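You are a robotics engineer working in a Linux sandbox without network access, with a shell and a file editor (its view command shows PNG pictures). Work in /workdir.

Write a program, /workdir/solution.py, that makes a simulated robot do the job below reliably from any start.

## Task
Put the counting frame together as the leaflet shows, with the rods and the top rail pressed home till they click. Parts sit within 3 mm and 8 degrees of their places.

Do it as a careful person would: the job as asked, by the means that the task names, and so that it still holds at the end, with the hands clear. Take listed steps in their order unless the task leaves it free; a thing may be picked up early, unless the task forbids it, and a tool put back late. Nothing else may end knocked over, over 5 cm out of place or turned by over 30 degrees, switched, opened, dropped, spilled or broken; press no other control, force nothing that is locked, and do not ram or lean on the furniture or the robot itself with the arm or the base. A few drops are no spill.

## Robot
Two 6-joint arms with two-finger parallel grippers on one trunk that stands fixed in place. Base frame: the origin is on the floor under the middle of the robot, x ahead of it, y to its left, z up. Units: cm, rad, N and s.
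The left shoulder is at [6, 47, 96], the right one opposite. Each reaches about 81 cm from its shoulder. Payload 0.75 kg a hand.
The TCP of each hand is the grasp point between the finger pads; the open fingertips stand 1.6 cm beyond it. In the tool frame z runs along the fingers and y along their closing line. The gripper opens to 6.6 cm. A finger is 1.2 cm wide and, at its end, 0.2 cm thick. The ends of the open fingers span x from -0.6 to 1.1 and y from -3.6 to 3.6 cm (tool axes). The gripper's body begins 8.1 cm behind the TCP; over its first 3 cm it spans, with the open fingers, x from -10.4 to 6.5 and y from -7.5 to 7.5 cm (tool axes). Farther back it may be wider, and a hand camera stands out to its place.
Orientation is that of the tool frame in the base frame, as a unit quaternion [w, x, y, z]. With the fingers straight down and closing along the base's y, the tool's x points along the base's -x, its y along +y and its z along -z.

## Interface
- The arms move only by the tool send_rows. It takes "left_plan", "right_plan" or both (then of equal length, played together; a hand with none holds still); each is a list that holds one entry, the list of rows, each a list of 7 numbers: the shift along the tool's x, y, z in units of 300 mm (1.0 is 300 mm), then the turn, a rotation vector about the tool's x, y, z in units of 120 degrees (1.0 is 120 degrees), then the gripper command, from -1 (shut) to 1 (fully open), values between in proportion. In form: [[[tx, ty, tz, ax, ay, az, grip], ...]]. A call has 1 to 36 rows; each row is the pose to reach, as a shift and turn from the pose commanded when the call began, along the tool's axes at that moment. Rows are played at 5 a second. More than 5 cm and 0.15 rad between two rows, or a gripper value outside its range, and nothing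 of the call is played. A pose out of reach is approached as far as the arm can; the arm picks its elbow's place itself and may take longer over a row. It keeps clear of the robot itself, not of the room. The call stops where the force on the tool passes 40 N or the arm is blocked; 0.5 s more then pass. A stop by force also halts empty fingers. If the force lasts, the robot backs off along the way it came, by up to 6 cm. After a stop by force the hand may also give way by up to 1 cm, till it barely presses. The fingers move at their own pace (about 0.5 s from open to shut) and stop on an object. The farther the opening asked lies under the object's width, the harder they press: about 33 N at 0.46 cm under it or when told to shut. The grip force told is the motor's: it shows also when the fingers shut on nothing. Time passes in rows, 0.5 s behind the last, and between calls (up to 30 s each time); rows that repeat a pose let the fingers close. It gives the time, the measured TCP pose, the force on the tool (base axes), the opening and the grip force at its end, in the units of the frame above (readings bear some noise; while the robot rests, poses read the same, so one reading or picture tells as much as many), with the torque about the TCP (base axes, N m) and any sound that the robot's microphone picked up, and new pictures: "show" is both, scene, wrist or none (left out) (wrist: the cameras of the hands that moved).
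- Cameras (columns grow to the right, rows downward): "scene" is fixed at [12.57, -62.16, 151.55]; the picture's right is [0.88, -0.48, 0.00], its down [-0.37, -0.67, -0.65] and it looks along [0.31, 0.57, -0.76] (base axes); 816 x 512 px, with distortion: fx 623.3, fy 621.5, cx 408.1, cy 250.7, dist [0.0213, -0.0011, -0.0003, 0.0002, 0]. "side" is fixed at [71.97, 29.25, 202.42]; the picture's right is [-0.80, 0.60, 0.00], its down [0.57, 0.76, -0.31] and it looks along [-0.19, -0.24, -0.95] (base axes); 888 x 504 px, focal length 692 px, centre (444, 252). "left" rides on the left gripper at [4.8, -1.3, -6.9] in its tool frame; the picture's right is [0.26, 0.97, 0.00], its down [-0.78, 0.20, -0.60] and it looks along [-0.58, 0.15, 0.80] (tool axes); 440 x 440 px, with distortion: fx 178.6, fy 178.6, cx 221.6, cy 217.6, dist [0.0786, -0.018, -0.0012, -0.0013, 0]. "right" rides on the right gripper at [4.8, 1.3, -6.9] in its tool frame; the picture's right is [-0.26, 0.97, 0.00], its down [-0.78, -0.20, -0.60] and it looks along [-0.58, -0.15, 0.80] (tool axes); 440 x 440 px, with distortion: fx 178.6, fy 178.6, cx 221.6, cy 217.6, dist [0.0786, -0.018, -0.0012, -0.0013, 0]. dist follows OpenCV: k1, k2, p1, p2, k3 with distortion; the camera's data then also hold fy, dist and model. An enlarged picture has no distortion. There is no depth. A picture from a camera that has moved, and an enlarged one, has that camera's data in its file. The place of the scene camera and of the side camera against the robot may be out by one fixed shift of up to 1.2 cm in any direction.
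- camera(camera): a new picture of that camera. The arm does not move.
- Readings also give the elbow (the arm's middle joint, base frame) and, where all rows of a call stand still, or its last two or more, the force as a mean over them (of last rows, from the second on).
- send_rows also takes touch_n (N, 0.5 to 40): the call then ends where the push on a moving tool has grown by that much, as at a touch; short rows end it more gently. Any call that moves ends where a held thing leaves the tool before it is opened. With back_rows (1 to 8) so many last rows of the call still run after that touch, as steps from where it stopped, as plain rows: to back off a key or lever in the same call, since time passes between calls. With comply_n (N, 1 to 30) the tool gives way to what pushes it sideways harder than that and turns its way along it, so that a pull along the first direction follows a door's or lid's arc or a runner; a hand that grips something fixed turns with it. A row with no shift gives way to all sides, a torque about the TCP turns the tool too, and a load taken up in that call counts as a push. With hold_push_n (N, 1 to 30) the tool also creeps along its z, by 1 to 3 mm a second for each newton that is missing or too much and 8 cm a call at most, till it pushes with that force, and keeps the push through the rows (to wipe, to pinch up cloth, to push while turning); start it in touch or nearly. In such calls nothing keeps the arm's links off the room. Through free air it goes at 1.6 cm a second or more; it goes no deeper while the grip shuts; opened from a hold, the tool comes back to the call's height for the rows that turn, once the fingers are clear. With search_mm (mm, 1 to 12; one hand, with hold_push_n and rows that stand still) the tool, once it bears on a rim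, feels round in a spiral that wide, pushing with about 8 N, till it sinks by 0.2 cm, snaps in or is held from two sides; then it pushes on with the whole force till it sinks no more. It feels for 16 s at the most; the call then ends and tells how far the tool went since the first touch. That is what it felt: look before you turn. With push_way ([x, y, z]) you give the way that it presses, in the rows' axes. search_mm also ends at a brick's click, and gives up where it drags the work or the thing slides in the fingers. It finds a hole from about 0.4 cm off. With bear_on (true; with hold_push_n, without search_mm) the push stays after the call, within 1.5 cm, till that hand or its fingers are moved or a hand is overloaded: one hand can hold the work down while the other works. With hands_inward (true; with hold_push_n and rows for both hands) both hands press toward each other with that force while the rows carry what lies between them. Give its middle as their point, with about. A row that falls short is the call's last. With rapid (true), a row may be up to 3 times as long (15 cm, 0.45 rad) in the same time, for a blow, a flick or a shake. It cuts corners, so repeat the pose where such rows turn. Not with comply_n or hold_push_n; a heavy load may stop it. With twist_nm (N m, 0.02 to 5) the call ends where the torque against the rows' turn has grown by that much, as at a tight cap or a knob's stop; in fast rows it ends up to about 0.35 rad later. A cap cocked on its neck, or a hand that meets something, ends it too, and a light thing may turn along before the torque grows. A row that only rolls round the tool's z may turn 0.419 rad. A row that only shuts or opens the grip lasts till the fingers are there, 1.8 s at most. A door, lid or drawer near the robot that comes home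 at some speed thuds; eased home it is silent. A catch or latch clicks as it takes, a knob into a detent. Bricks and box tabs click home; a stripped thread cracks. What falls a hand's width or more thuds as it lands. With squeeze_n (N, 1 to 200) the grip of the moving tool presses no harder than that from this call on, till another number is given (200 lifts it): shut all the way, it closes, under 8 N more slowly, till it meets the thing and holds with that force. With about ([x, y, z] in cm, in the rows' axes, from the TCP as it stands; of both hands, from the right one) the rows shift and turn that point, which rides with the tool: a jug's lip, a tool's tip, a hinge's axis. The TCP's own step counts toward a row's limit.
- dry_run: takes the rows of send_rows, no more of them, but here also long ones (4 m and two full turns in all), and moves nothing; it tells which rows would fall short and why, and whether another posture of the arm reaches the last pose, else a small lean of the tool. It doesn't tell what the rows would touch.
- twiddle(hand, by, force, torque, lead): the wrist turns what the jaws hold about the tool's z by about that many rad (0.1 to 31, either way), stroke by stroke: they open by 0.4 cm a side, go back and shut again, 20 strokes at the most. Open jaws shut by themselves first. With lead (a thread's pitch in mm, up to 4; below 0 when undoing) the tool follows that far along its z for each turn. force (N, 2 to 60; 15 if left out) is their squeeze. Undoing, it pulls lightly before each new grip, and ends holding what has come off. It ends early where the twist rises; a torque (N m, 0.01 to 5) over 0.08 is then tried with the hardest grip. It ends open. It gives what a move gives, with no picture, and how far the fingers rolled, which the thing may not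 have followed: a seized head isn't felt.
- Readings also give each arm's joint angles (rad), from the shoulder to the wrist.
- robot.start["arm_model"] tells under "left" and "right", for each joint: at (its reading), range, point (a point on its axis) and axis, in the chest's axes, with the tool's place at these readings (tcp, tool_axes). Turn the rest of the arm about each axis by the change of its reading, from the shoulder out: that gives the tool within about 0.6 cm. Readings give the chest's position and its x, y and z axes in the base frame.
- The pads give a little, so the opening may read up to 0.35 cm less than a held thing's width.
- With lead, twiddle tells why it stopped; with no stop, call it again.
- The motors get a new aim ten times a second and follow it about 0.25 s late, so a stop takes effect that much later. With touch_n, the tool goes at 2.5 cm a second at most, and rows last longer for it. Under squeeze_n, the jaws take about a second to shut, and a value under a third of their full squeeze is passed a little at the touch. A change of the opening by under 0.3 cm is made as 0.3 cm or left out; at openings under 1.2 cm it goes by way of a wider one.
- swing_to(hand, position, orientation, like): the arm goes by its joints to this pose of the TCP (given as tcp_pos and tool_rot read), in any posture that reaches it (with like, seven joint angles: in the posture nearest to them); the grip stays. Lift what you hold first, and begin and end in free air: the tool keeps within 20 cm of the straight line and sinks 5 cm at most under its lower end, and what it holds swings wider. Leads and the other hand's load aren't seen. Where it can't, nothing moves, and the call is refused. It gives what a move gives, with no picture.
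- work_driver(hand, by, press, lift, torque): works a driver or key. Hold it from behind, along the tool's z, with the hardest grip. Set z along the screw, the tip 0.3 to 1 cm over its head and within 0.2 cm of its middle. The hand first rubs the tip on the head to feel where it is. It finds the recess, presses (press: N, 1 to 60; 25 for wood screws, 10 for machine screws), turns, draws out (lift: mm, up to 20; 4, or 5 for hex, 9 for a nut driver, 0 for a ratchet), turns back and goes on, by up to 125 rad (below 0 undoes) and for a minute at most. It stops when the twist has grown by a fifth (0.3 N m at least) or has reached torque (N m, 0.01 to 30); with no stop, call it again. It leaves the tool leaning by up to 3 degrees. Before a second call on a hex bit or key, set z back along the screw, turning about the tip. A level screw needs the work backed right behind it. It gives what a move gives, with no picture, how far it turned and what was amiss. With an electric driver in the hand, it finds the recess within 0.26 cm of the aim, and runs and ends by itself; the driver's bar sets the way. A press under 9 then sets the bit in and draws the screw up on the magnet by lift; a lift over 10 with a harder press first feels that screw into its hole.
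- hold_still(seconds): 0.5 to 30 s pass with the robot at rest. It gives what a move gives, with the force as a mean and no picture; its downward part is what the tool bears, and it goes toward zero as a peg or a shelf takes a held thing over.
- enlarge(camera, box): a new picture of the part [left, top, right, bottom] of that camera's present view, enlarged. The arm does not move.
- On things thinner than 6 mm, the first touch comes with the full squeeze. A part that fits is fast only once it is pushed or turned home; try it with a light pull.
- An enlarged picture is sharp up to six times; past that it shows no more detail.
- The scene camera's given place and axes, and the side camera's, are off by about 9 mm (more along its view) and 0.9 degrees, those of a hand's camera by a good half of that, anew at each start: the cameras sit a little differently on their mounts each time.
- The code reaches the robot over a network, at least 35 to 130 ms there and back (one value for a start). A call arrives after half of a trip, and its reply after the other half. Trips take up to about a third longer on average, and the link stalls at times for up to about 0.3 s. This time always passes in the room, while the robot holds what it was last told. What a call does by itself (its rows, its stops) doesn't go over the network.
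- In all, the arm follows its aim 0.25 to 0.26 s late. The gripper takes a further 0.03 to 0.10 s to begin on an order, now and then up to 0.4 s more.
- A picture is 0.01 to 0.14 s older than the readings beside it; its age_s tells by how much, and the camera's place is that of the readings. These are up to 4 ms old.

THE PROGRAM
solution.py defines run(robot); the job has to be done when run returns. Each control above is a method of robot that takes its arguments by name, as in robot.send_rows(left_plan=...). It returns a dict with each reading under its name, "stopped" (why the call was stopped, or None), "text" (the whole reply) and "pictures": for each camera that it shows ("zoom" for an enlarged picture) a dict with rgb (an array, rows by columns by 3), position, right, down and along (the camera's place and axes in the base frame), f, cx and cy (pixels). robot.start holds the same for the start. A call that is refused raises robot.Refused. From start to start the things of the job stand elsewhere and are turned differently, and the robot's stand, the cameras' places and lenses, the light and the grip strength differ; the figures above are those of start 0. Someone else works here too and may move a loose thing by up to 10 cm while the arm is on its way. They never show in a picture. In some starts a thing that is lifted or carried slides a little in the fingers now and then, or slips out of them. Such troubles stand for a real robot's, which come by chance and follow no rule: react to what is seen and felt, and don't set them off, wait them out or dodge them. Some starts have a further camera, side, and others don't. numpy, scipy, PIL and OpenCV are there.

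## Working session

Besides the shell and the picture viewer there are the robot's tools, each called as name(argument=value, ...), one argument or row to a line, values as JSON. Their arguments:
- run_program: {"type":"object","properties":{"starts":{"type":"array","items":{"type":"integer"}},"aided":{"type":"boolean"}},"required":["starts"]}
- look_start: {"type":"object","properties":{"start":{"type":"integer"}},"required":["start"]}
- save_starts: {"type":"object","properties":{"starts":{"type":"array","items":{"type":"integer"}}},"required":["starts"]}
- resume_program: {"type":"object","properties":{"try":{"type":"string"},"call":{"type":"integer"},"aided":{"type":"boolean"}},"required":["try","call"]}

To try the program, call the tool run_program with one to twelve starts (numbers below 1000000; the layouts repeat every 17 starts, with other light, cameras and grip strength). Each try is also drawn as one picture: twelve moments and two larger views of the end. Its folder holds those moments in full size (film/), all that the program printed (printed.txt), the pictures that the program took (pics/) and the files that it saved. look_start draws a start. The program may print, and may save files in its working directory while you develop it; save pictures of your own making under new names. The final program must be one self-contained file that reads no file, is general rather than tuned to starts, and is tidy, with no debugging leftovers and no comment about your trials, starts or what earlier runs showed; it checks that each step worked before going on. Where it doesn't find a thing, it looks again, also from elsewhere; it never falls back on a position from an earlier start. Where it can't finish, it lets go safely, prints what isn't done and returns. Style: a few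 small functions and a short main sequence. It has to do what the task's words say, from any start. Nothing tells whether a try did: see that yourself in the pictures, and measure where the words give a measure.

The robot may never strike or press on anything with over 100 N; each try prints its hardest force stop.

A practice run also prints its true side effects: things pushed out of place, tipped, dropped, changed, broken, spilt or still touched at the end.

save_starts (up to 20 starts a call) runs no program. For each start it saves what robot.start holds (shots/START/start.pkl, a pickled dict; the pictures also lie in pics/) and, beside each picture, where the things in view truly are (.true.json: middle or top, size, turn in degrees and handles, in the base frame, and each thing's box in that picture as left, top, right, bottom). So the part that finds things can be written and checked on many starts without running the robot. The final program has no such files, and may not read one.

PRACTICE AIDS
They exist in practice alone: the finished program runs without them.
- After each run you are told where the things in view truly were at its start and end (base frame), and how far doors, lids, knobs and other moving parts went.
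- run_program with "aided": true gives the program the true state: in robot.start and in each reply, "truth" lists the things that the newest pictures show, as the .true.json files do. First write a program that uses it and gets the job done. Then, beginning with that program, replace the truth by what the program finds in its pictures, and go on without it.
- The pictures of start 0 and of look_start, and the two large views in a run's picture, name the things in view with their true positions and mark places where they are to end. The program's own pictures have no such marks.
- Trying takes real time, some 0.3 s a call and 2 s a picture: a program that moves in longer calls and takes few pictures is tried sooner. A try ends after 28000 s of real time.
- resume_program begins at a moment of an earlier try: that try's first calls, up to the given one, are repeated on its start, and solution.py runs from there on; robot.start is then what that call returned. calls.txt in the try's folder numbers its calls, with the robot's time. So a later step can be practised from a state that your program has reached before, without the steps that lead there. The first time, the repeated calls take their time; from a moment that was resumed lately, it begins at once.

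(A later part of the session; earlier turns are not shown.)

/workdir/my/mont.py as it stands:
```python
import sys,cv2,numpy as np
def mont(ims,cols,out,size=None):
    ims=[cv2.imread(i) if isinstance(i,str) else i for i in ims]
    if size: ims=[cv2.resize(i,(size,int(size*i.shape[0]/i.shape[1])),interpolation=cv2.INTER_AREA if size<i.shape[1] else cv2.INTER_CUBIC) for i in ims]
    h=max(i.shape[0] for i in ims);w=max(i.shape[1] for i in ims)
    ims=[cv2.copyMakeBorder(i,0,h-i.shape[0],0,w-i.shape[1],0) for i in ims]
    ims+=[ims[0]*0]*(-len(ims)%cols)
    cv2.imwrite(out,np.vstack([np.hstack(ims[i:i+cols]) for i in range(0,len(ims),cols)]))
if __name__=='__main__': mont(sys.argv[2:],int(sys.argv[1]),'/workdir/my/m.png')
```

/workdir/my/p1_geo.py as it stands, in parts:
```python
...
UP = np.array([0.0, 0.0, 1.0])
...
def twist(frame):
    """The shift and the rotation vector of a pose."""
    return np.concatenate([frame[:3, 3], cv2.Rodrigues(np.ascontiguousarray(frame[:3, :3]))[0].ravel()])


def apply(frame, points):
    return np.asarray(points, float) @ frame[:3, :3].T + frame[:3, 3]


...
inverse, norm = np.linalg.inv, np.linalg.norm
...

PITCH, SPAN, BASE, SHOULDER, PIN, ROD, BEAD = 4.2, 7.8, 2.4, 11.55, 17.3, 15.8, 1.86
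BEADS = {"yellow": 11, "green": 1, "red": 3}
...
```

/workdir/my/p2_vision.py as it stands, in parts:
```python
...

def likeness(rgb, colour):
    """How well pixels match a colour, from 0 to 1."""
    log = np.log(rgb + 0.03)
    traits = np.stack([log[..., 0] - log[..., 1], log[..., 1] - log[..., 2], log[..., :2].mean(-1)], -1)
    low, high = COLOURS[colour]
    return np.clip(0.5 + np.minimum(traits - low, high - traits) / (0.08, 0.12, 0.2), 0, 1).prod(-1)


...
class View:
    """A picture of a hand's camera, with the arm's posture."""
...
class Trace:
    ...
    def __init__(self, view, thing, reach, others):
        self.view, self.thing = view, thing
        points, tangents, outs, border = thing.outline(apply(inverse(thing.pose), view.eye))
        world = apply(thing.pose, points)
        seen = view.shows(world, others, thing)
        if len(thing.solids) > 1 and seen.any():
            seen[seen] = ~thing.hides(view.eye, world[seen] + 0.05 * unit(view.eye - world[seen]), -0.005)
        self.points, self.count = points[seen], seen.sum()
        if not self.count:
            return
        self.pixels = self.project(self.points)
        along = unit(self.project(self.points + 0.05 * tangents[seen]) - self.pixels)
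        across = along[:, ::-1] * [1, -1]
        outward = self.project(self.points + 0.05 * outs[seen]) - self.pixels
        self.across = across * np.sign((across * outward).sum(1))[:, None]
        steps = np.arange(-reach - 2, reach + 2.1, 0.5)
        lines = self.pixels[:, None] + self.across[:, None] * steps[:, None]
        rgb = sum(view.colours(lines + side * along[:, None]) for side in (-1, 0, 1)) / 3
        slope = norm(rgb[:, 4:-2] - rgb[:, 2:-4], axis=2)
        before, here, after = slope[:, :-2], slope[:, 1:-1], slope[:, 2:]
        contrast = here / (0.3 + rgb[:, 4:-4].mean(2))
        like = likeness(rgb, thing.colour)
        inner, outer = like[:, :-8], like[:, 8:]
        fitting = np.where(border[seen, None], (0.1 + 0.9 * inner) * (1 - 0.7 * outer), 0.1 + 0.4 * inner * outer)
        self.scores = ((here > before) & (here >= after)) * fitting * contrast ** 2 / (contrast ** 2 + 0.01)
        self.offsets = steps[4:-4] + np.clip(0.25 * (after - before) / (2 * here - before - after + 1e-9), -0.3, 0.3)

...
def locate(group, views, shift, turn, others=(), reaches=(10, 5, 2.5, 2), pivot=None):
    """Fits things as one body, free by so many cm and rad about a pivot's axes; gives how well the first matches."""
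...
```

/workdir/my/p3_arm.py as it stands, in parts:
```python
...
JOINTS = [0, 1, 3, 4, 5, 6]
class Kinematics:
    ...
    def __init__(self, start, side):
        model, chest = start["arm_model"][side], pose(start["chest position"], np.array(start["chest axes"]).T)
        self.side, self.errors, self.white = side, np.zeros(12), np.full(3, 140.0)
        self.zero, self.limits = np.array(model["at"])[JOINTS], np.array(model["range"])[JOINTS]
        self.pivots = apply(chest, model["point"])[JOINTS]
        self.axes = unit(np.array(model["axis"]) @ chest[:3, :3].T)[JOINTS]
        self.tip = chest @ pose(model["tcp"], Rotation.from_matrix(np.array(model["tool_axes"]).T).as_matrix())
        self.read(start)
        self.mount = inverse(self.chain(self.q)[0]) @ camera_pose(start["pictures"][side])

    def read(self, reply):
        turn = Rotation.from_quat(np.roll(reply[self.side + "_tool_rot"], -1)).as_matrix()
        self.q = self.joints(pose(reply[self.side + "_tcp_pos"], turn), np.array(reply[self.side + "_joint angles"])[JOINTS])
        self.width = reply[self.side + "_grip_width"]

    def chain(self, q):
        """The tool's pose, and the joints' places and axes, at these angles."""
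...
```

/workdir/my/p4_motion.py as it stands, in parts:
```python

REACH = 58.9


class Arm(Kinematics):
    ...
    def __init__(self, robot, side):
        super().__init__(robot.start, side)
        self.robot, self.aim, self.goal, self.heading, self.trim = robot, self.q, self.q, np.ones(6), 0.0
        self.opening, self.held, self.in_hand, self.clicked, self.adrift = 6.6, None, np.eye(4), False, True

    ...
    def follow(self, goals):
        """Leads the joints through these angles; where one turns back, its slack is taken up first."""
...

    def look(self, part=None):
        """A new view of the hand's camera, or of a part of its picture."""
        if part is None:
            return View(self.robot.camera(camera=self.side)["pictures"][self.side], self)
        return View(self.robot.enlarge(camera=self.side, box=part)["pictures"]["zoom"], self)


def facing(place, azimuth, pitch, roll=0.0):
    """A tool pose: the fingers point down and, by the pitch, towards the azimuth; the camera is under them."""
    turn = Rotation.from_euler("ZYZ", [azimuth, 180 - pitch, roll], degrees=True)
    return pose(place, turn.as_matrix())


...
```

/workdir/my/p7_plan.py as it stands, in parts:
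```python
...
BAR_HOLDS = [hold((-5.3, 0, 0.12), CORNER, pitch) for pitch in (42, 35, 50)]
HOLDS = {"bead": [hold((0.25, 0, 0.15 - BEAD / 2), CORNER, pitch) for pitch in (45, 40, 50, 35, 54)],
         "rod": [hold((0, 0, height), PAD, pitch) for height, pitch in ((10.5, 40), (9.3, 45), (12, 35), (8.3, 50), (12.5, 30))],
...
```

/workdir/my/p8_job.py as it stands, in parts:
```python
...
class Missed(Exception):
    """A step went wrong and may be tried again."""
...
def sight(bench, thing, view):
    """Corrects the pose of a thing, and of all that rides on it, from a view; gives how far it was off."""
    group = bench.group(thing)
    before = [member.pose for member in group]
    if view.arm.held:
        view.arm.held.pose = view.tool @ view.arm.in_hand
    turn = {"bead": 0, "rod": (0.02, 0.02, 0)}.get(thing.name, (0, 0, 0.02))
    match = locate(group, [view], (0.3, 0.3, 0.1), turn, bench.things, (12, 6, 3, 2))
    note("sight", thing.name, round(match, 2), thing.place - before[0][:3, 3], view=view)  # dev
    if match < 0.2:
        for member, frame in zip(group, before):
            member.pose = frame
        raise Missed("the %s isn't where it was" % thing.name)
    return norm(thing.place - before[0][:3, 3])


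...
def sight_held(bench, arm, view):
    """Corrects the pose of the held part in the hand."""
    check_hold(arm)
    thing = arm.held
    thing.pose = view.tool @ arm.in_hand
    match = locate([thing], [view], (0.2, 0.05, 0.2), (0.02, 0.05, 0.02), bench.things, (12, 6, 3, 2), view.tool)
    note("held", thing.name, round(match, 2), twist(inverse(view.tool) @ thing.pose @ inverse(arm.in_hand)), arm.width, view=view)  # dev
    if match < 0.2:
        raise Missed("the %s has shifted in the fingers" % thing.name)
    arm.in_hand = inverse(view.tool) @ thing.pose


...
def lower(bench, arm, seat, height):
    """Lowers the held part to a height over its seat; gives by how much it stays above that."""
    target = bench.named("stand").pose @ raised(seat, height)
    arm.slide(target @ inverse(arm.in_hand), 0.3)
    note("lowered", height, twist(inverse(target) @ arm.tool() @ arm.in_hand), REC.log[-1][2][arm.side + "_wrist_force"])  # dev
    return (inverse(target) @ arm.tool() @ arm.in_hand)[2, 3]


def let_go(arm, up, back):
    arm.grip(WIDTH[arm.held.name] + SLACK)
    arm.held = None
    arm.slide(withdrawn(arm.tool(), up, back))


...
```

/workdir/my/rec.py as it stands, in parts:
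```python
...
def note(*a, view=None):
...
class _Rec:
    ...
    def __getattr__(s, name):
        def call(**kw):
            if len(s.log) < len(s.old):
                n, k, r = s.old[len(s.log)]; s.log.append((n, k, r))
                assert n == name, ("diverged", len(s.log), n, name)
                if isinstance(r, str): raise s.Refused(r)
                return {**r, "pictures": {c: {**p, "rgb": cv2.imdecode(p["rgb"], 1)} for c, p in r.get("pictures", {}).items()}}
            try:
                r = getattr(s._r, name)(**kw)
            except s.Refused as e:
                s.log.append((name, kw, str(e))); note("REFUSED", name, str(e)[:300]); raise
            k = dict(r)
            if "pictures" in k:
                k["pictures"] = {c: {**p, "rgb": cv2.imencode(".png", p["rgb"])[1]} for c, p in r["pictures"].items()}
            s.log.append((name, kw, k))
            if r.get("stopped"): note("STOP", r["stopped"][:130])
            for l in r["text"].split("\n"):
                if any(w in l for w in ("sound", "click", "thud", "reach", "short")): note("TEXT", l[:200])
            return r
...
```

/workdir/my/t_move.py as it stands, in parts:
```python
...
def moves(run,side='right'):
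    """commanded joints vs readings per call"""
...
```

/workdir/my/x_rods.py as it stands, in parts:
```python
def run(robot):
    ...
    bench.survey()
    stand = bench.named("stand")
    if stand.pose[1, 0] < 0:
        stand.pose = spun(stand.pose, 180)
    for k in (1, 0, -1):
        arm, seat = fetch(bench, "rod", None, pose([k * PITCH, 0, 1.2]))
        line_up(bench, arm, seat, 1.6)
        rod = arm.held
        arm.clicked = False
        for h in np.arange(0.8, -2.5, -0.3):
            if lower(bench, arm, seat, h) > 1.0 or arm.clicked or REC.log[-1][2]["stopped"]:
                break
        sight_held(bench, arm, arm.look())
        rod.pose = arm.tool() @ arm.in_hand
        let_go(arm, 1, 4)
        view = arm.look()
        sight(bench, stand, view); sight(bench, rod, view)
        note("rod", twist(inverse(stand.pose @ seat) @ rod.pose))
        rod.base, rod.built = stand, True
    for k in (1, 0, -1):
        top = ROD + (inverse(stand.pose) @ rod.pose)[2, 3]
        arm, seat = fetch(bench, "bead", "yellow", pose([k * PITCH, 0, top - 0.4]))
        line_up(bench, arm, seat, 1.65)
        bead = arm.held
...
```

```bash
cd /workdir; cat runs/011_start10/log.txt
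```

```text
[32] plan rod 0.98
[35] sight holder 0.33 [-0.06 -0.02 -0.1 ] v1
[36] come_down [ 0.07 -0.03  0.1 ]
[37] sight rod 0.6 [0.08 0.09 0.02] v2
[38] at grasp [-0.18 -0.17 -0.    0.   -0.   -0.  ]
[41] held rod 0.45 [ 0.15 -0.01 -0.14 -0.    0.01  0.01] 0.65 v3
[45] held rod 0.53 [ 0.03 -0.   -0.03 -0.    0.01  0.  ] 0.65 v4
[45] sight stand 0.52 [-0.04 -0.01 -0.1 ] v5
[46] come_down [ 0.02 -0.04 -0.2 ]
[47] come_down [-0.04 -0.02  0.03]
[48] held rod 0.48 [ 0.03  0.   -0.01  0.   -0.    0.  ] 0.65 v6
[48] sight stand 0.53 [-0.02 -0.01  0.  ] v7
[49] come_down [-0.12 -0.08  0.08]
[50] come_down [ 0.05  0.13 -0.06]
[51] come_down [ 0.01 -0.01  0.09]
[52] lowered 0.8 [ 0.38  0.14  0.73  0.   -0.01  0.  ] [-1.5, -0.2, 9.4]
[53] lowered 0.5 [ 0.6   0.22  1.02  0.01 -0.02  0.  ] [1.6, 2.2, 11.5]
[54] held rod 0.44 [-0.    0.03  0.01  0.02  0.05 -0.02] 0.65 v8
[57] sight stand 0.46 [-0.01 -0.01  0.01] v9
[57] sight rod 0.5 [ 0.06 -0.06  0.09] v10
[57] rod [ 0.11 -0.07  1.6   0.03  0.01  0.  ]
[57] plan rod 0.99
[61] sight holder 0.38 [ 0.08 -0.07 -0.05] v11
[62] come_down [-0.05 -0.03 -0.03]
[63] sight rod 0.67 [ 0.   -0.03  0.17] v12
[64] at grasp [-0.25 -0.24 -0.    0.   -0.    0.  ]
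[67] held rod 0.46 [ 0.12 -0.03 -0.04 -0.02  0.01  0.02] 0.65 v13
[71] held rod 0.48 [ 0.03  0.   -0.03  0.    0.02 -0.  ] 0.65 v14
[71] sight stand 0.46 [ 0.03  0.05 -0.02] v15
[72] come_down [-0.02  0.04 -0.08]
[73] held rod 0.43 [ 0.03  0.   -0.01 -0.   -0.   -0.  ] 0.65 v16
[73] sight stand 0.45 [-0.02 -0.04  0.01] v17
[74] come_down [ 0.03  0.03 -0.04]
[75] lowered 0.8 [ 0.41  0.18  0.69  0.   -0.02  0.01] [0.2, 1.9, 9.3]
[76] lowered 0.5 [ 0.62  0.24  1.01  0.   -0.02  0.01] [-0.9, 0.9, 11.5]
[77] held rod 0.39 [-0.02  0.03  0.04  0.02  0.03 -0.02] 0.65 v18
[80] sight stand 0.45 [ 0.   -0.01  0.01] v19
[80] sight rod 0.25 [ 0.03 -0.12  0.04] v20
[80] rod [ 0.33 -0.12  1.52 -0.   -0.    0.01]
[80] plan rod 0.66
[84] sight holder 0.47 [0.03 0.03 0.03] v21
[85] come_down [-0.01  0.03 -0.02]
[86] sight rod 0.57 [-0.14 -0.05  0.07] v22
[87] at grasp [-0.21  0.16  0.04 -0.   -0.   -0.  ]
[90] held rod 0.48 [-0.01  0.02  0.08  0.01  0.04 -0.01] 0.65 v23
[94] held rod 0.33 [-0.03 -0.01  0.01 -0.   -0.    0.  ] 0.65 v24
[94] sight stand 0.42 [0.01 0.04 0.01] v25
[95] come_down [ 0.04  0.02 -0.  ]
[96] held rod 0.34 [-0.01 -0.    0.   -0.    0.    0.  ] 0.65 v26
[96] sight stand 0.36 [-0.23  0.11  0.2 ] v27
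[97] come_down [ 0.    0.04 -0.13]
[98] lowered 0.8 [0.07 0.02 0.01 0.   0.   0.  ] [-0.1, 2.4, 3.9]
[99] lowered 0.5 [ 0.03 -0.   -0.01  0.01  0.    0.  ] [0.8, 1.1, 4.8]
[100] lowered 0.2 [-0.   -0.02 -0.03  0.    0.    0.  ] [0.6, 1.6, 4.3]
[101] lowered -0.1 [ 0.08 -0.    0.09  0.   -0.    0.  ] [-0.1, 1.2, 6.9]
[102] lowered -0.4 [ 0.22  0.09  0.42  0.01 -0.01  0.01] [-0.6, 1.9, 8.9]
[103] lowered -0.7 [ 0.34  0.08  0.69  0.01 -0.01  0.01] [-3.3, -4.0, 11.2]
[104] lowered -1.0 [ 0.43  0.06  0.97  0.   -0.02  0.01] [-4.9, -4.9, 12.9]
[105] lowered -1.3 [ 0.51  0.03  1.19  0.01 -0.02  0.  ] [-7.7, -7.2, 16.4]
[106] held rod 0.43 [-0.06 -0.    0.06  0.01  0.01 -0.01] 0.65 v28
[109] sight stand 0.47 [ 0.16 -0.09 -0.17] v29
[109] sight rod 0.54 [ 0.1  -0.08  0.01] v30
[109] rod [ 0.41 -0.11  0.05 -0.01 -0.01  0.01]
[109] plan bead 0.85
[112] sight bead 0.31 [-0.09  0.18 -0.04] v31
[113] come_down [0.37 0.38 0.21]
[114] come_down [ 0.12  0.07 -0.13]
[115] sight bead 0.39 [-0.   -0.01 -0.05] v32
[116] at grasp [ 0.06  0.15 -0.04  0.    0.01  0.  ]
[119] held bead 0.2 [-0.23 -0.02  0.26  0.    0.06 -0.  ] 3.48 v33
[123] held bead 0.2 [-0.07 -0.01  0.09  0.   -0.    0.  ] 3.48 v34
[123] Traceback (most recent call last):
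  File "solution.py", line 1064, in run
    _run(rec)
    ~~~~^^^^^
  File "solution.py", line 1012, in run
    line_up(bench, arm, seat, 1.65)
    ~~~~~~~^^^^^^^^^^^^^^^^^^^^^^^^
  File "solution.py", line 957, in line_up
    sight_held(bench, arm, view)
    ~~~~~~~~~~^^^^^^^^^^^^^^^^^^
  File "solution.py", line 931, in sight_held
    raise Missed("the %s has shifted in the fingers" % thing.name)
<run_path>.Missed: the bead has shifted in the fingers
```

```bash
cd /workdir/my; V=../runs/011_start10/v; python mont.py 2 $V/007.jpg $V/008.jpg $V/028.jpg $V/030.jpg
```

```text
(no output)
```

View /workdir/my/m.png

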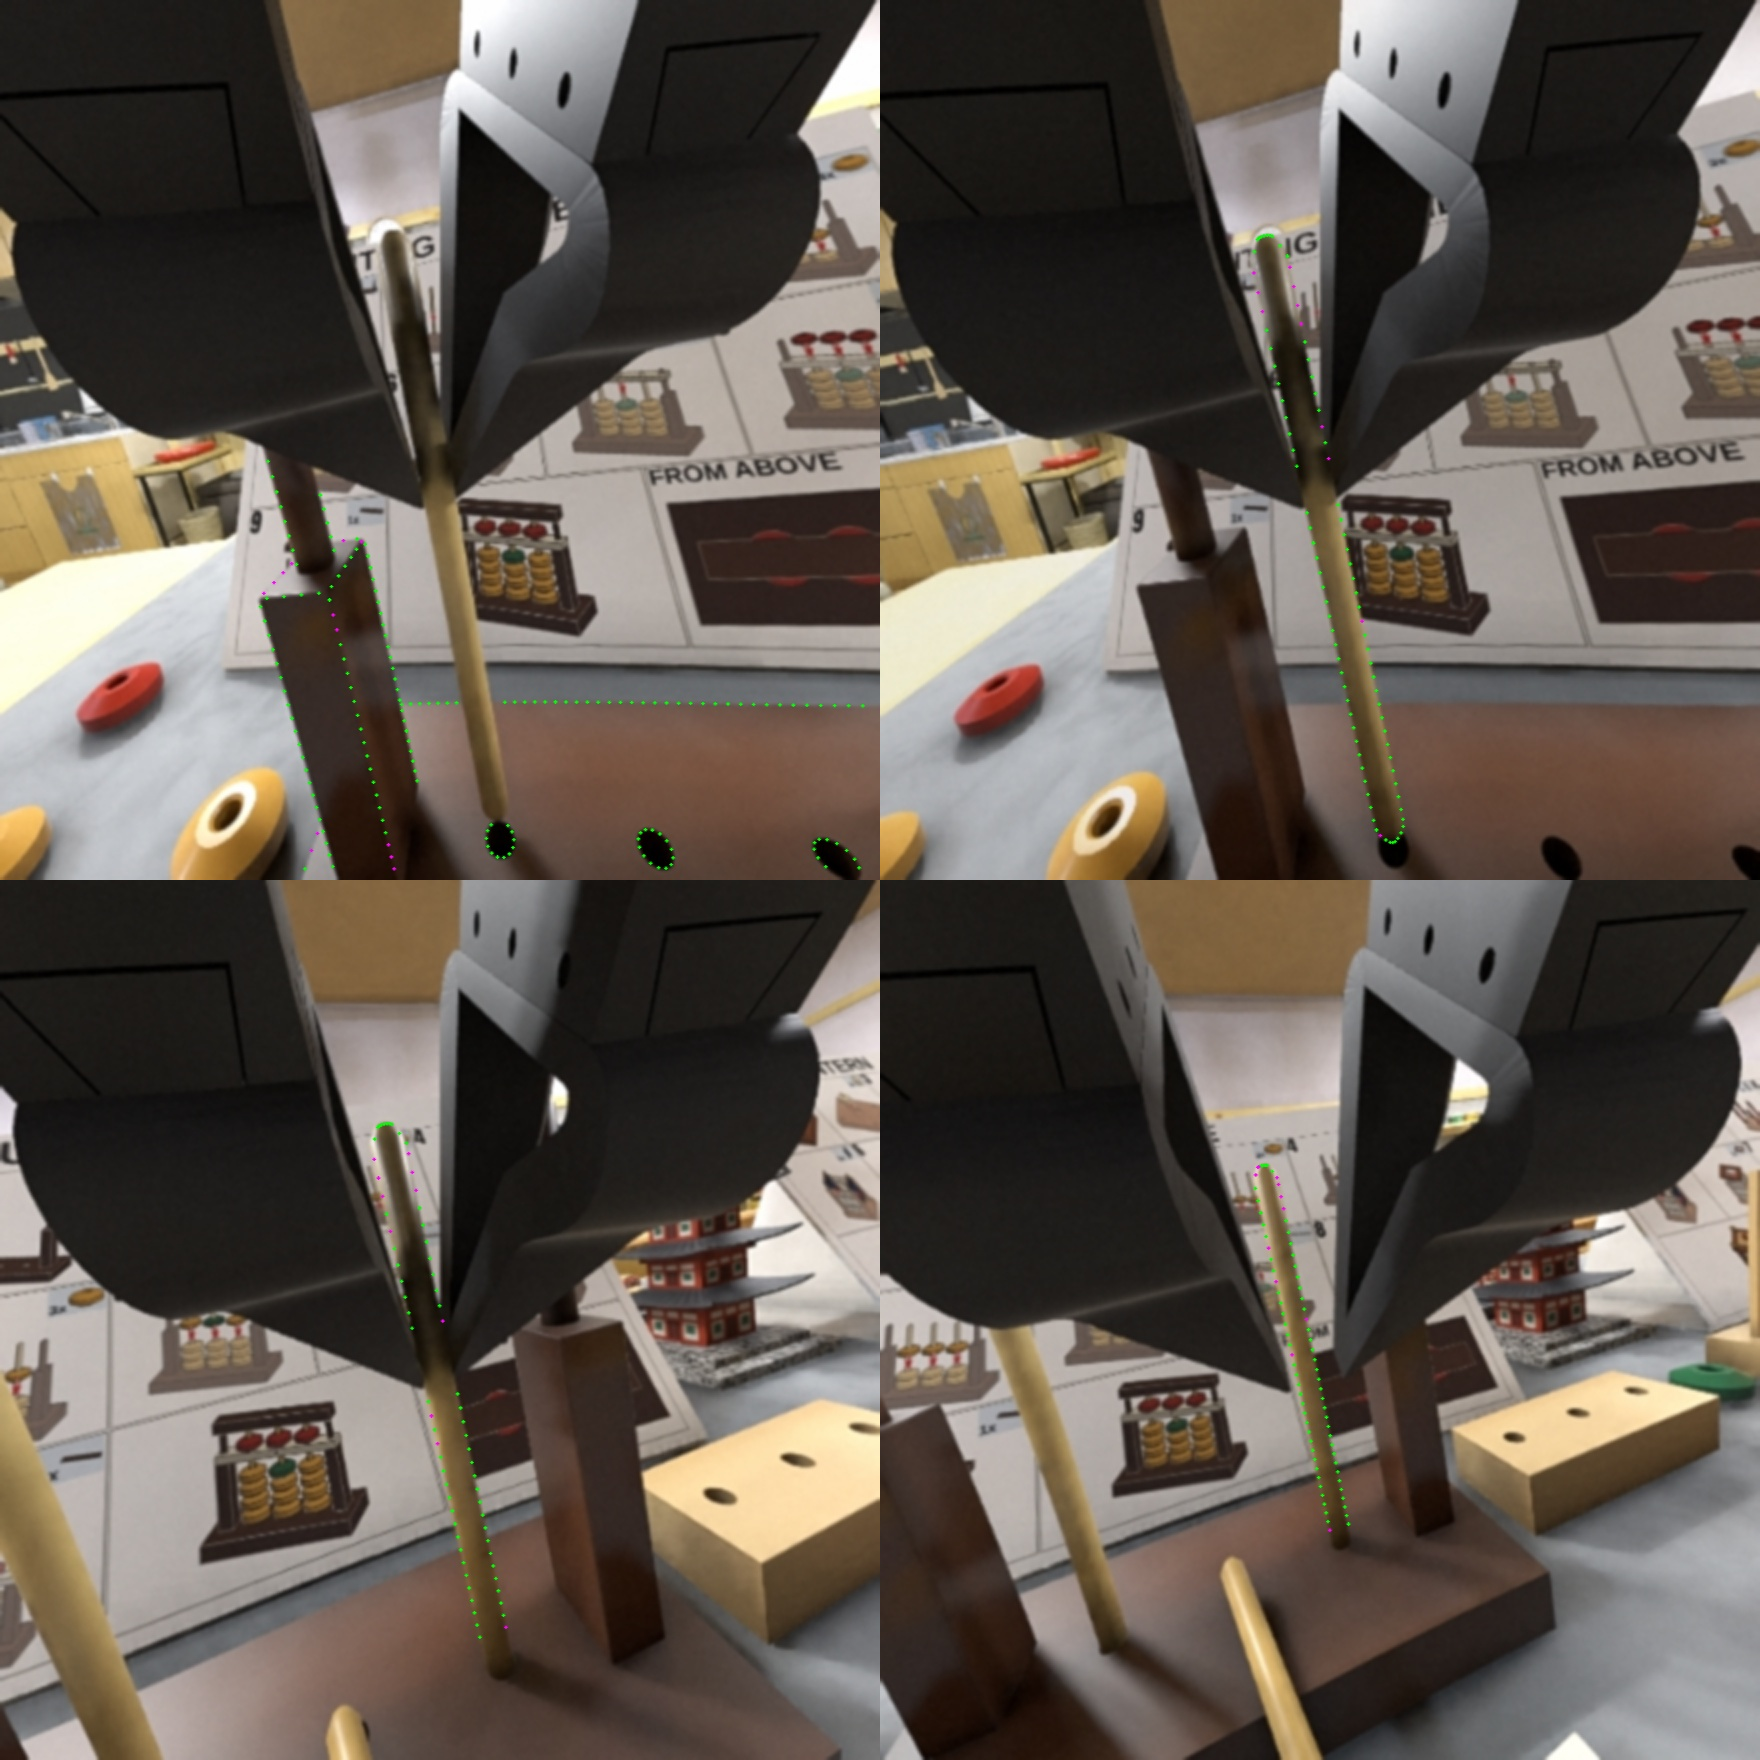

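```bash
cd /workdir/my; V=../runs/011_start10/v; python mont.py 2 $V/031.jpg $V/032.jpg $V/033.jpg $V/034.jpg; python t_move.py 011_start10 110 116; cat > t_stiff.py <<'E'
from t_move import *
X=[];Y=[]
for run in('011_start10','009_start0'):
  for m in moves(run)[:(200 if run[2]=='1' else 41)]:
    if m['i']<3: continue
    arm=m['arm'];T,P,A=arm.chain(m['q']);F=np.array(m['r']['right_wrist_force']);M=np.array(m['r']['right_wrist_torque'])
    tau=np.cross(A,(T[:3,3]-P)/100)@F+A@M
    X.append(m['a']-np.array(m['r']['right_joint angles'])[JOINTS]);Y.append(tau)
    if m['i'] in range(97,106) and run[2]=='1': print(m['i'],(X[-1]*1000).round(1),tau.round(2),F,M)
X,Y=np.array(X),np.array(Y)
for j in range(6):
    c=np.polyfit(Y[:,j],X[:,j],1);print(j,'K',-1/c[0],'bias',c[1],'res',np.std(X[:,j]-np.polyval(c,Y[:,j])),'tau range',Y[:,j].min(),Y[:,j].max())
E
python t_stiff.py
```

```text
110 se da   -0.0    0.0    0.0   -0.0   -0.0    0.0 | dq    1.2   -3.3    6.2    0.6   -0.4    3.9 | lag    2.2  -34.8   -0.1   -5.9    0.9    9.9 [ 6.  6. -6.] 
111 se da -228.6   -8.3  476.8  156.6  258.1  864.3 | dq -218.2  -12.1  467.9  148.8  252.9  869.2 | lag   -8.1  -31.0    8.8    1.9    6.0    4.9 [ 5.  4. -8.] 
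113 se da  -10.3  106.8  -23.9  -64.3  -49.0   75.7 | dq  -11.9   71.2   -7.9  -55.1  -35.8   72.2 | lag   -6.5    4.7   -7.2   -7.4   -7.1    8.4 [-6. -2.  7.] 
114 se da   -2.4    5.4    6.2   -2.3   -1.5    3.8 | dq   -7.8   10.1    4.3   -2.3   -8.0    2.6 | lag   -1.1   -0.1   -5.3   -7.4   -0.6    9.6 [-6. -3.  5.] 
116 se da  -18.5   80.5  -11.0  -67.7  -36.8   77.1 | dq  -16.8   75.7  -10.7  -63.9  -34.9   70.9 | lag   -2.8    4.7   -5.6  -11.3   -2.5   15.9 [-7. -0. 15.] 
97 [-1.  -1.7 -3.4  0.1  5.1 -2.2] [ 0.14 -1.96 -1.56 -0.32  0.08  0.04] [0.6 1.2 4.1] [-0.17  0.04 -0.21]
98 [ 1.  -0.8 -0.7 -2.3  3.4  1.7] [ 0.83 -1.89 -1.59 -0.24 -0.13  0.03] [-0.1  2.4  3.9] [-0.18  0.05 -0.21]
99 [ 1.  -1.4 -4.1  0.4  3.6 -3.7] [ 0.07 -2.36 -1.82 -0.4   0.11  0.05] [0.8 1.1 4.8] [-0.14  0.01 -0.19]
100 [ 1.  -1.8 -2.5 -2.   2.8 -0.9] [ 0.32 -2.05 -1.65 -0.34  0.05  0.01] [0.6 1.6 4.3] [-0.2   0.08 -0.2 ]
101 [ 1.   0.7 -1.1 -0.5  1.2  3.9] [ 0.32 -3.18 -2.1  -0.45  0.22 -0.  ] [-0.1  1.2  6.9] [-0.22  0.14 -0.21]
102 [ 1.   6.4 -1.8  4.   2.6  1.9] [ 0.74 -4.14 -2.72 -0.59  0.19 -0.03] [-0.6  1.9  8.9] [-0.27  0.14 -0.22]
103 [ 1.  11.1 -2.6  4.4 -0.9  6.8] [-0.72 -4.95 -1.63 -0.57  0.96 -0.03] [-3.3 -4.  11.2] [0.08 0.02 0.11]
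104 [-1.  15.8  0.5  3.7 -9.3 10.7] [-0.83 -5.51 -1.44 -0.45  1.32  0.03] [-4.9 -4.9 12.9] [ 0.03  0.08 -0.03]
105 [ -1.   19.6   3.5  -1.  -12.6  11.8] [-1.01 -6.84 -1.23 -0.44  1.79  0.02] [-7.7 -7.2 16.4] [0.09 0.12 0.04]
0 K -2385.8130122325683 bias -0.000592113296973695 res 0.0031632571234419984 tau range -1.3485424852628511 1.2372294232940895
1 K 187.0679065009998 bias -0.01463337453098879 res 0.010412418247307754 tau range -6.839320155297603 3.853527052124675
2 K 524.42649550875 bias -0.0027259753341054255 res 0.007085876753003645 tau range -4.7237396169633366 4.061670037281749
3 K -5885.150881850882 bias -0.000984092519061039 res 0.01092043043129923 tau range -0.6773452467947969 0.866462106295275
4 K 407.5354237806499 bias -0.004123380561744412 res 0.009252246423319616 tau range -2.2639223466788394 2.39958153727166
5 K -44.766827011044846 bias 0.002289337989073876 res 0.011573549323051725 tau range -0.12317044503039273 0.14750924317837874
```

View /workdir/my/m.png

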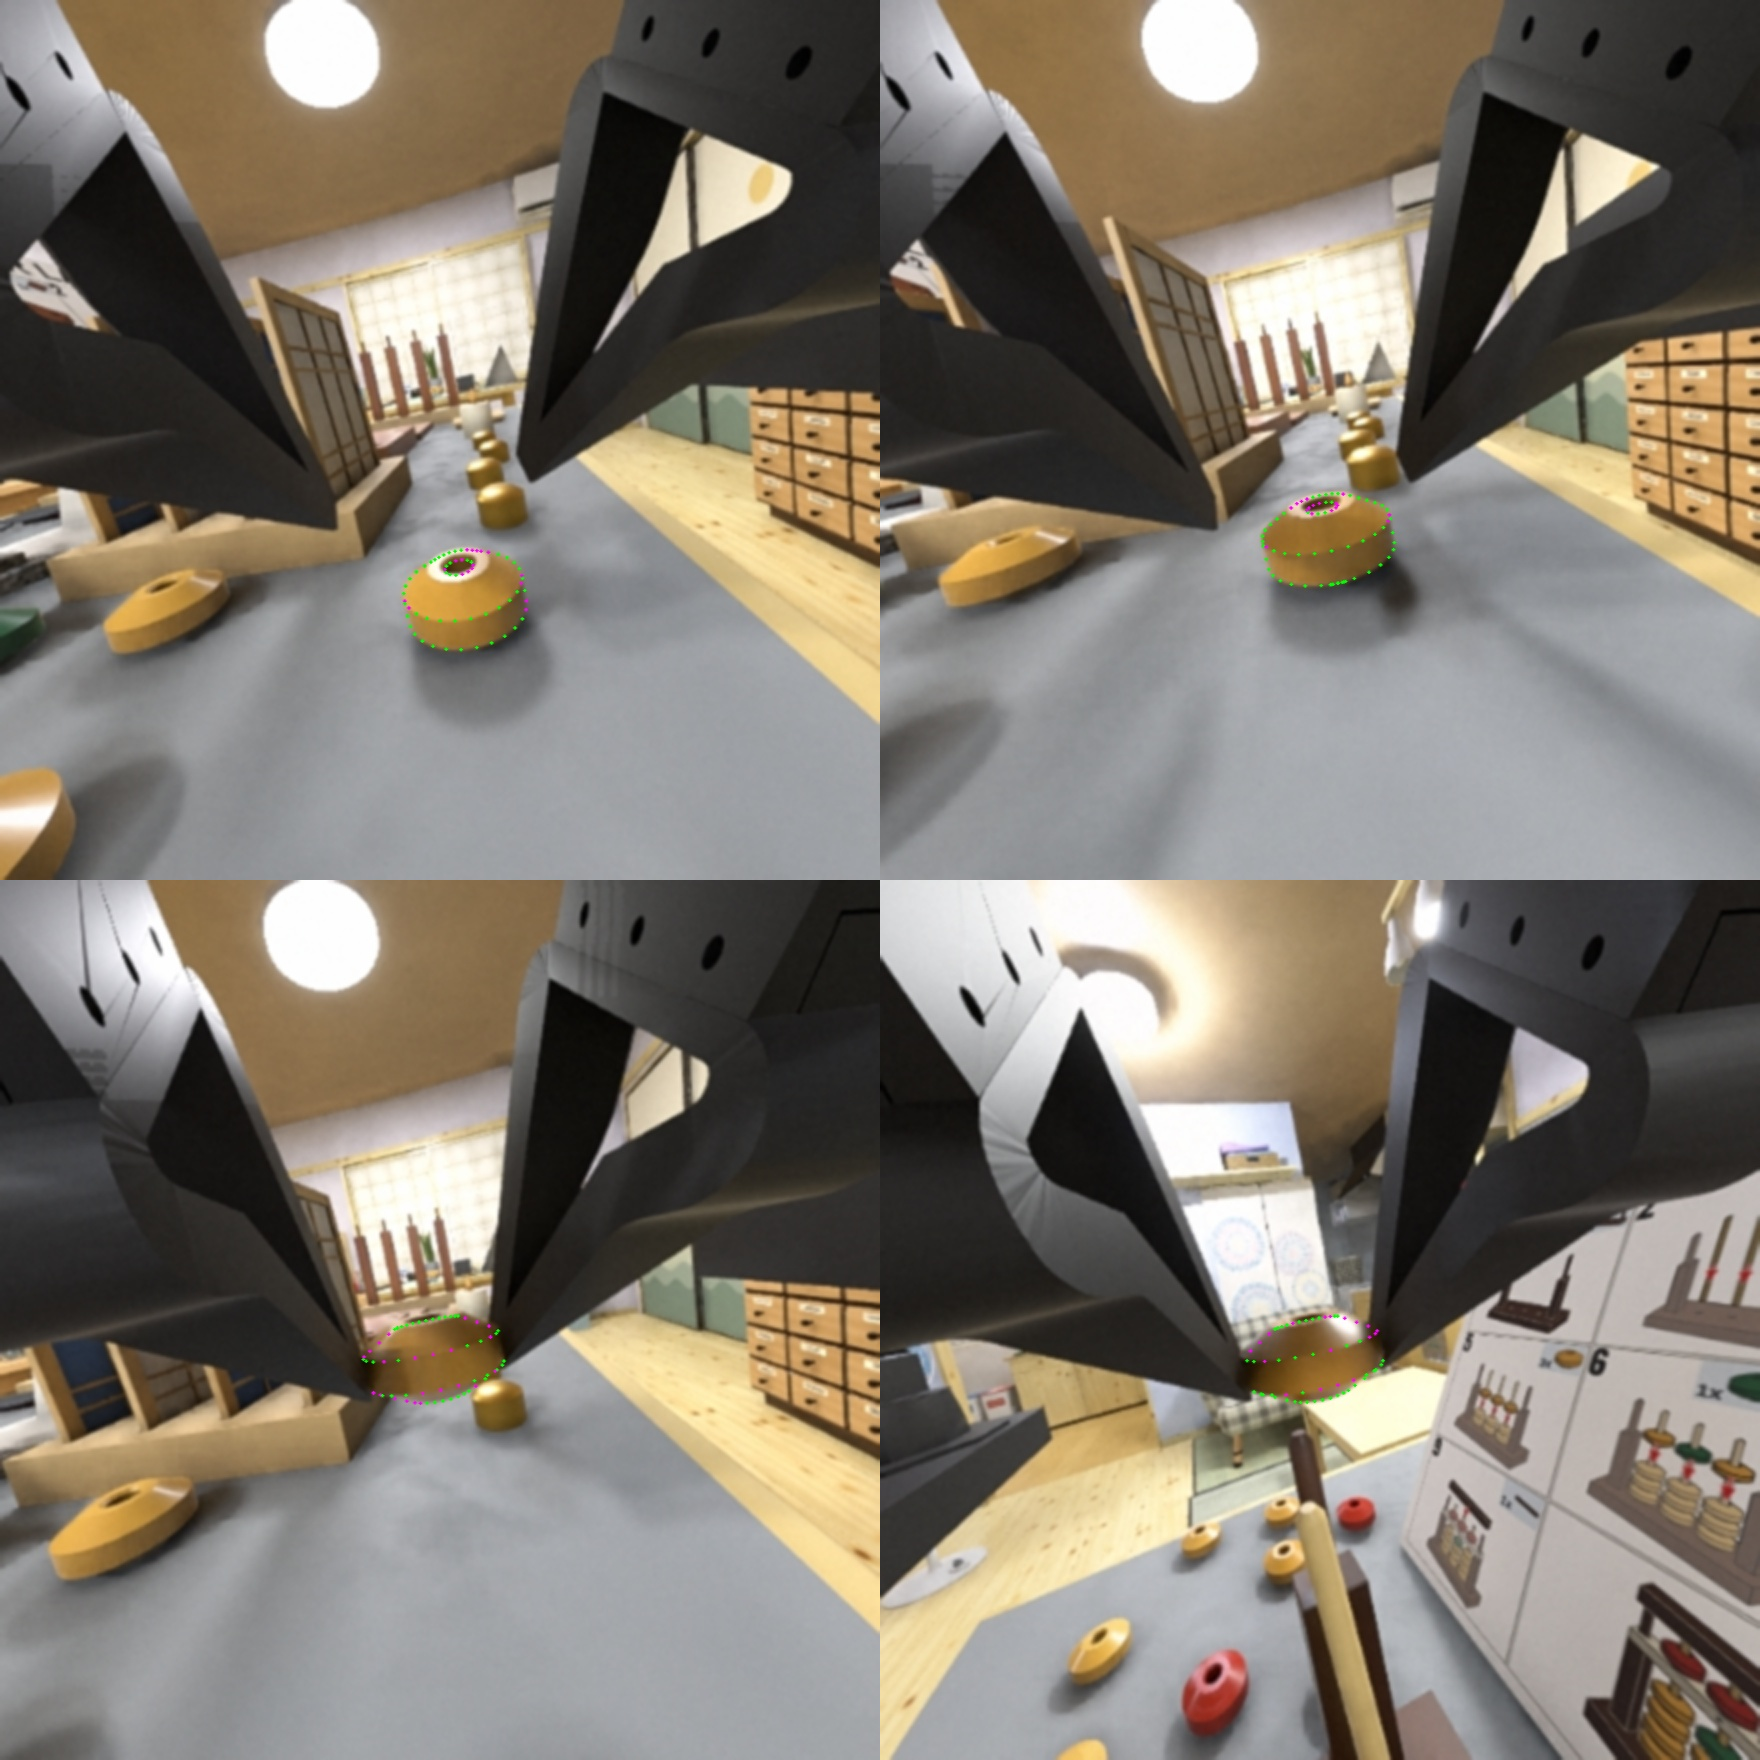

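```bash
cd /workdir/my
python - <<'E'
s=open('p1_geo.py').read()
s=s.replace("17.3, 15.8, 1.86","17.3, 16.0, 1.86")
open('p1_geo.py','w').write(s)
s=open('p2_vision.py').read()
s=s.replace('''def likeness(rgb, colour):
    """How well pixels match a colour, from 0 to 1."""''','''def likeness(rgb, colour, shade=0.0):
    """How well pixels match a colour, from 0 to 1, even where they are so much darker."""''')
s=s.replace("np.minimum(traits - low, high - traits)","np.minimum(traits - low + UP * shade, high - traits)")
s=s.replace('''        like = likeness(rgb, thing.colour)
        inner, outer = like[:, :-8], like[:, 8:]
''','''        inner = likeness(rgb[:, :-8], thing.colour, 1.5 * (thing is view.arm.held))
        outer = likeness(rgb[:, 8:], thing.colour)
''')
open('p2_vision.py','w').write(s)
s=open('p3_arm.py').read()
s=s.replace('''        self.read(start)
''','''        self.held = None
        self.read(start)
''')
open('p3_arm.py','w').write(s)
s=open('p4_motion.py').read()
s=s.replace("self.opening, self.held, self.in_hand, self.clicked, self.adrift = 6.6, None, np.eye(4), False, True","self.opening, self.in_hand, self.clicked, self.adrift = 6.6, np.eye(4), False, True")
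s=s.replace("REACH = 58.9\n","REACH = 58.9\nSTIFFNESS = np.array([400, 250, 400, 40, 110, 40]) * 100.0\n")
a=s.index('    def look(self');b=s.index('def facing')
s=s[:a]+'''    def give(self, point):
        """How far the joints give per newton when the tool bears down on a point that rides with it."""
        tool, pivots, axes = self.chain(self.goal)
        return np.cross(axes, apply(tool, point) - pivots) @ -UP / STIFFNESS

    def look(self):
        return View(self.robot.camera(camera=self.side)["pictures"][self.side], self)

    def look_closely(self, view, points):
        """An enlarged view of the part of a view in which these points lie."""
        pixels, size = view.pixels(points), view.rgb.shape[0]
        half = np.clip(np.ptp(pixels, axis=0).max() / 2 + 12, 40, size / 2)
        middle = np.clip((pixels.min(0) + pixels.max(0)) / 2, half, size - half)
        part = np.r_[middle - half, middle + half].astype(int).tolist()
        return View(self.robot.enlarge(camera=self.side, box=part)["pictures"]["zoom"], self)


'''+s[b:]
open('p4_motion.py','w').write(s)
s=open('p7_plan.py').read()
s=s.replace("(45, 40, 50, 35, 54)","(35, 40, 45, 30, 50, 54)")
open('p7_plan.py','w').write(s)
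s=open('p8_job.py').read()
s=s.replace('''    thing.pose = view.tool @ arm.in_hand
    match = locate([thing], [view], (0.2, 0.05, 0.2), (0.02, 0.05, 0.02), bench.things, (12, 6, 3, 2), view.tool)
''','''    thing.pose = view.tool @ arm.in_hand
    if thing.name == "bead":
        view = arm.look_closely(view, thing.points)
        thing.pose = view.tool @ arm.in_hand
    match = locate([thing], [view], (0.2, 0.05, 0.2), (0.02, 0.05, 0.02), bench.things, (20, 10, 5, 3, 2), view.tool)
''').replace('''    if match < 0.2:
        raise Missed("the %s has shifted''','''    note("world", thing.place)  # dev
    if match < 0.1:
        raise Missed("the %s has shifted''')
s=s.replace('''def let_go(''','''def press(arm, point, most=40):
    """Bears down on a point that rides with the tool, ever harder, till something clicks."""
    trim, arm.clicked = arm.trim, False
    for force in range(4, most, 4):
        arm.trim = trim + force * arm.give(point)
        went = arm.follow([arm.goal] * 2)
        note("press", force, apply(arm.tool(), point) - apply(arm.tool(arm.goal), point), twist(arm.tool() @ inverse(arm.tool(arm.goal)))[3:] * 100, REC.log[-1][2][arm.side + "_wrist_force"])  # dev
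        if arm.clicked or not went:
            break
    arm.trim = trim
    arm.follow([arm.goal] * 2)
    return arm.clicked


def let_go(''')
open('p8_job.py','w').write(s)
s=open('x_rods.py').read()
a=s.index('        arm.clicked = False');b=s.index('        rod.pose = arm.tool()')
s=s[:a]+'''        for h in (0.8, 0.4, 0):
            if lower(bench, arm, seat, h) > 0.25: break
        sight_held(bench, arm, arm.look())
        press(arm, arm.in_hand[:3, 3])
        sight_held(bench, arm, arm.look())
'''+s[b:]
s=s.replace('''        let_go(arm, 1, 4)
''','''        let_go(arm, 1, 3)
''')
open('x_rods.py','w').write(s)
s=open('rec.py').read()
s=s.replace('''            if r.get("stopped")''','''            if "truth" in r and name in ("camera", "enlarge"):
                T = r["truth"]; T = T["things"] if isinstance(T, dict) else T
                for t in T:
                    if "bead" in str(t.get("name")) and t.get("middle", [0, 0, 0])[2] > 74.5: note("TRUE", t["middle"])
            if r.get("stopped")''')
open('rec.py','w').write(s)
E
head -c 600 ../shots/0/pics/000_side.true.json; python build.py x_rods.py rec.py
```

```text
{"time_s": 0.0, "things": [{"name": "counting frame stand", "centre": [57.3, -9.2, 81.6], "size": [20.0, 8.4, 17.3], "yaw": -93.0, "tilt": 0, "foot_top_z": [73.0, 90.3], "box": [335, 207, 429, 325]}, {"name": "yellow counting bead", "centre": [44.4, 18.6, 73.9], "size": [3.6, 3.6, 1.9], "yaw": -119.0, "tilt": 0, "foot_top_z": [73.0, 74.9], "box": [515, 332, 534, 352]}, {"name": "yellow counting bead", "centre": [45.3, -37.6, 73.9], "size": [3.6, 3.6, 1.9], "yaw": 52.0, "tilt": 0, "foot_top_z": [73.0, 74.9], "box": [338, 124, 356, 142]}, {"name": "yellow counting bead", "centre": [67.2, 17.1, 7
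```

run_program(
  starts=[10],
  aided=true,
)

```text
start 10: the program ran to its end; ended at 110 s after 64 calls; force stops 0; side effects: soroban rod2 is still touched; picture: runs/012_start10/film.png
truly, at the start (base frame, cm): counting frame stand middle [48.5, -15.8, 81.6], turned -92.0 degrees; yellow counting bead middle [50.3, 14.3, 73.9], turned -46.0 degrees; yellow counting bead middle [29.9, -29.9, 73.9], turned 133.0 degrees; yellow counting bead middle [49.9, -1.8, 73.9], turned 11.0 degrees; yellow counting bead middle [42.5, 15.4, 73.9], turned -131.0 degrees; red counting bead middle [56.4, 9.7, 73.9], turned 174.0 degrees; yellow counting bead middle [39.9, -39.2, 73.9], turned 38.0 degrees; yellow counting bead middle [35.7, 8.0, 73.9], turned -158.0 degrees; yellow counting bead middle [28.2, -2.3, 73.9], turned 178.0 degrees; green counting bead middle [50.4, -46.2, 73.9], turned -16.0 degrees; red counting bead middle [39.6, -32.7, 73.9], turned -4.0 degrees; yellow counting bead middle [49.0, 7.9, 73.9], turned 104.0 degrees; yellow counting bead middle [35.8, 0.0, 73.9], turned 107.0 degrees; yellow counting bead middle [42.9, -47.1, 73.9], turned -97.0 degrees; yellow counting bead middle [31.5, -45.7, 73.9], turned 59.0 degrees; red counting bead middle [43.0, 0.9, 73.9], turned -12.0 degrees
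truly, at the end (base frame, cm): counting frame stand middle [48.5, -15.8, 81.7], turned -92.0 degrees; yellow counting bead middle [50.3, 14.3, 73.9], turned -46.0 degrees; yellow counting bead middle [29.9, -29.9, 73.9], turned 133.0 degrees; yellow counting bead middle [49.9, -1.8, 73.9], turned 11.0 degrees; yellow counting bead middle [42.5, 15.4, 73.9], turned -131.0 degrees; red counting bead middle [56.4, 9.7, 73.9], turned 174.0 degrees; yellow counting bead middle [39.9, -39.2, 73.9], turned 38.0 degrees; yellow counting bead middle [35.7, 8.0, 73.9], turned -158.0 degrees; yellow counting bead middle [28.2, -2.3, 73.9], turned 178.0 degrees; green counting bead middle [50.4, -46.2, 73.9], turned -16.0 degrees; red counting bead middle [39.6, -32.7, 73.9], turned -4.0 degrees; yellow counting bead middle [49.0, 7.9, 73.9], turned 104.0 degrees; yellow counting bead middle [35.8, 0.0, 73.9], turned 107.0 degrees; yellow counting bead middle [42.9, -47.1, 73.9], turned -97.0 degrees; yellow counting bead middle [31.5, -45.7, 73.9], turned 59.0 degrees; red counting bead middle [43.0, 0.9, 73.9], turned -12.0 degrees
   ~~~~~^^^^^^^^^^^^^^^^^^^^^^^^^
  File "solution.py", line 996, in press
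    arm.follow([arm.goal] * 2)
    ~~~~~~~~~~^^^^^^^^^^^^^^^^
  File "solution.py", line 453, in follow
    return self.arrive(self.robot.send_rows(**{self.side + "_plan": [rows.tolist()]}), aims[-1], goals[-1])
                       ~~~~~~~~~~~~~~~~~~~~^^^^^^^^^^^^^^^^^^^^^^^^^^^^^^^^^^^^^^^^^^
  File "solution.py", line 1077, in call
    r = getattr(s._r, name)(**kw)
           ~~~~~~~~~~~~^^
Refused: row 1 steps farther than a row can; nothing moved
```

```bash
cd /workdir; cat runs/012_start10*/log.txt
```

```text
[32] plan rod 0.98
[35] sight holder 0.33 [-0.02  0.04 -0.09] v1
[36] come_down [ 0.04 -0.08  0.08]
[37] sight rod 0.6 [0.08 0.05 0.01] v2
[38] at grasp [-0.15 -0.1  -0.01  0.01 -0.   -0.01]
[41] held rod 0.55 [ 0.14 -0.01 -0.15 -0.    0.02  0.01] 0.65 v3
[41] world [ 49.51 -38.36  78.21]
[45] held rod 0.64 [ 0.02 -0.   -0.01 -0.   -0.    0.  ] 0.65 v4
[45] world [ 48.71 -11.19  78.05]
[45] sight stand 0.52 [ 0.02  0.01 -0.1 ] v5
[46] come_down [-0.01  0.02 -0.18]
[47] come_down [ 0.01 -0.05  0.01]
[48] held rod 0.66 [ 0.03  0.    0.    0.   -0.    0.  ] 0.65 v6
[48] world [ 48.89 -11.32  76.16]
[48] sight stand 0.53 [-0.03 -0.02  0.02] v7
[49] come_down [-0.05 -0.13  0.14]
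[50] come_down [ 0.02  0.06 -0.11]
[51] lowered 0.8 [ 0.11  0.02 -0.07 -0.    0.    0.  ] [0.3, 1.5, 3.6]
[52] lowered 0.4 [ 0.14  0.04 -0.11 -0.    0.   -0.  ] [1.2, 1.6, 3.7]
[53] lowered 0 [ 0.24  0.03  0.03  0.   -0.   -0.  ] [1.0, 1.3, 4.9]
[54] held rod 0.62 [ 0.05  0.    0.01 -0.    0.03  0.  ] 0.65 v8
[54] world [ 48.7  -11.24  74.1 ]
[55] press 4 [0.27 0.08 0.02] [ 0.1  -0.34 -0.16] [-0.9, 0.9, 9.6]
[56] press 8 [ 0.21  0.08 -0.01] [ 0.18 -0.14  0.11] [-1.6, -1.9, 12.6]
[57] press 12 [ 0.2   0.13 -0.01] [ 0.5  -0.02 -0.22] [2.9, 4.6, 17.8]
[58] press 16 [ 0.04  0.07 -0.12] [ 0.44  0.79 -0.4 ] [-2.2, -1.7, 17.6]
[59] press 20 [-0.08 -0.05 -0.39] [ 0.19  1.02 -0.91] [1.2, 1.6, 18.5]
[60] press 24 [-0.48 -0.37 -1.07] [-0.47  2.23 -1.27] [-1.5, 0.2, 18.0]
[61] press 28 [-0.77 -0.56 -1.53] [-1.06  3.23 -1.22] [-0.2, -0.3, 18.4]
[62] press 32 [-1.   -0.51 -1.9 ] [-0.91  4.15 -1.97] [2.5, 3.0, 17.8]
[63] press 36 [-1.2  -0.56 -2.39] [-0.92  4.57 -2.55] [7.4, 7.9, 17.2]
[64] REFUSED send_rows row 1 steps farther than a row can; nothing moved
[64] Traceback (most recent call last):
  File "solution.py", line 1098, in run
    _run(rec)
    ~~~~^^^^^
  File "solution.py", line 1031, in run
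    press(arm, arm.in_hand[:3, 3])
    ~~~~~^^^^^^^^^^^^^^^^^^^^^^^^^
  File "solution.py", line 996, in press
    arm.follow([arm.goal] * 2)
    ~~~~~~~~~~^^^^^^^^^^^^^^^^
  File "solution.py", line 453, in follow
    return self.arrive(self.robot.send_rows(**{self.side + "_plan": [rows.tolist()]}), aims[-1], goals[-1])
                       ~~~~~~~~~~~~~~~~~~~~^^^^^^^^^^^^^^^^^^^^^^^^^^^^^^^^^^^^^^^^^^
  File "solution.py", line 1077, in call
    r = getattr(s._r, name)(**kw)
           ~~~~~~~~~~~~^^
Refused: row 1 steps farther than a row can; nothing moved
```

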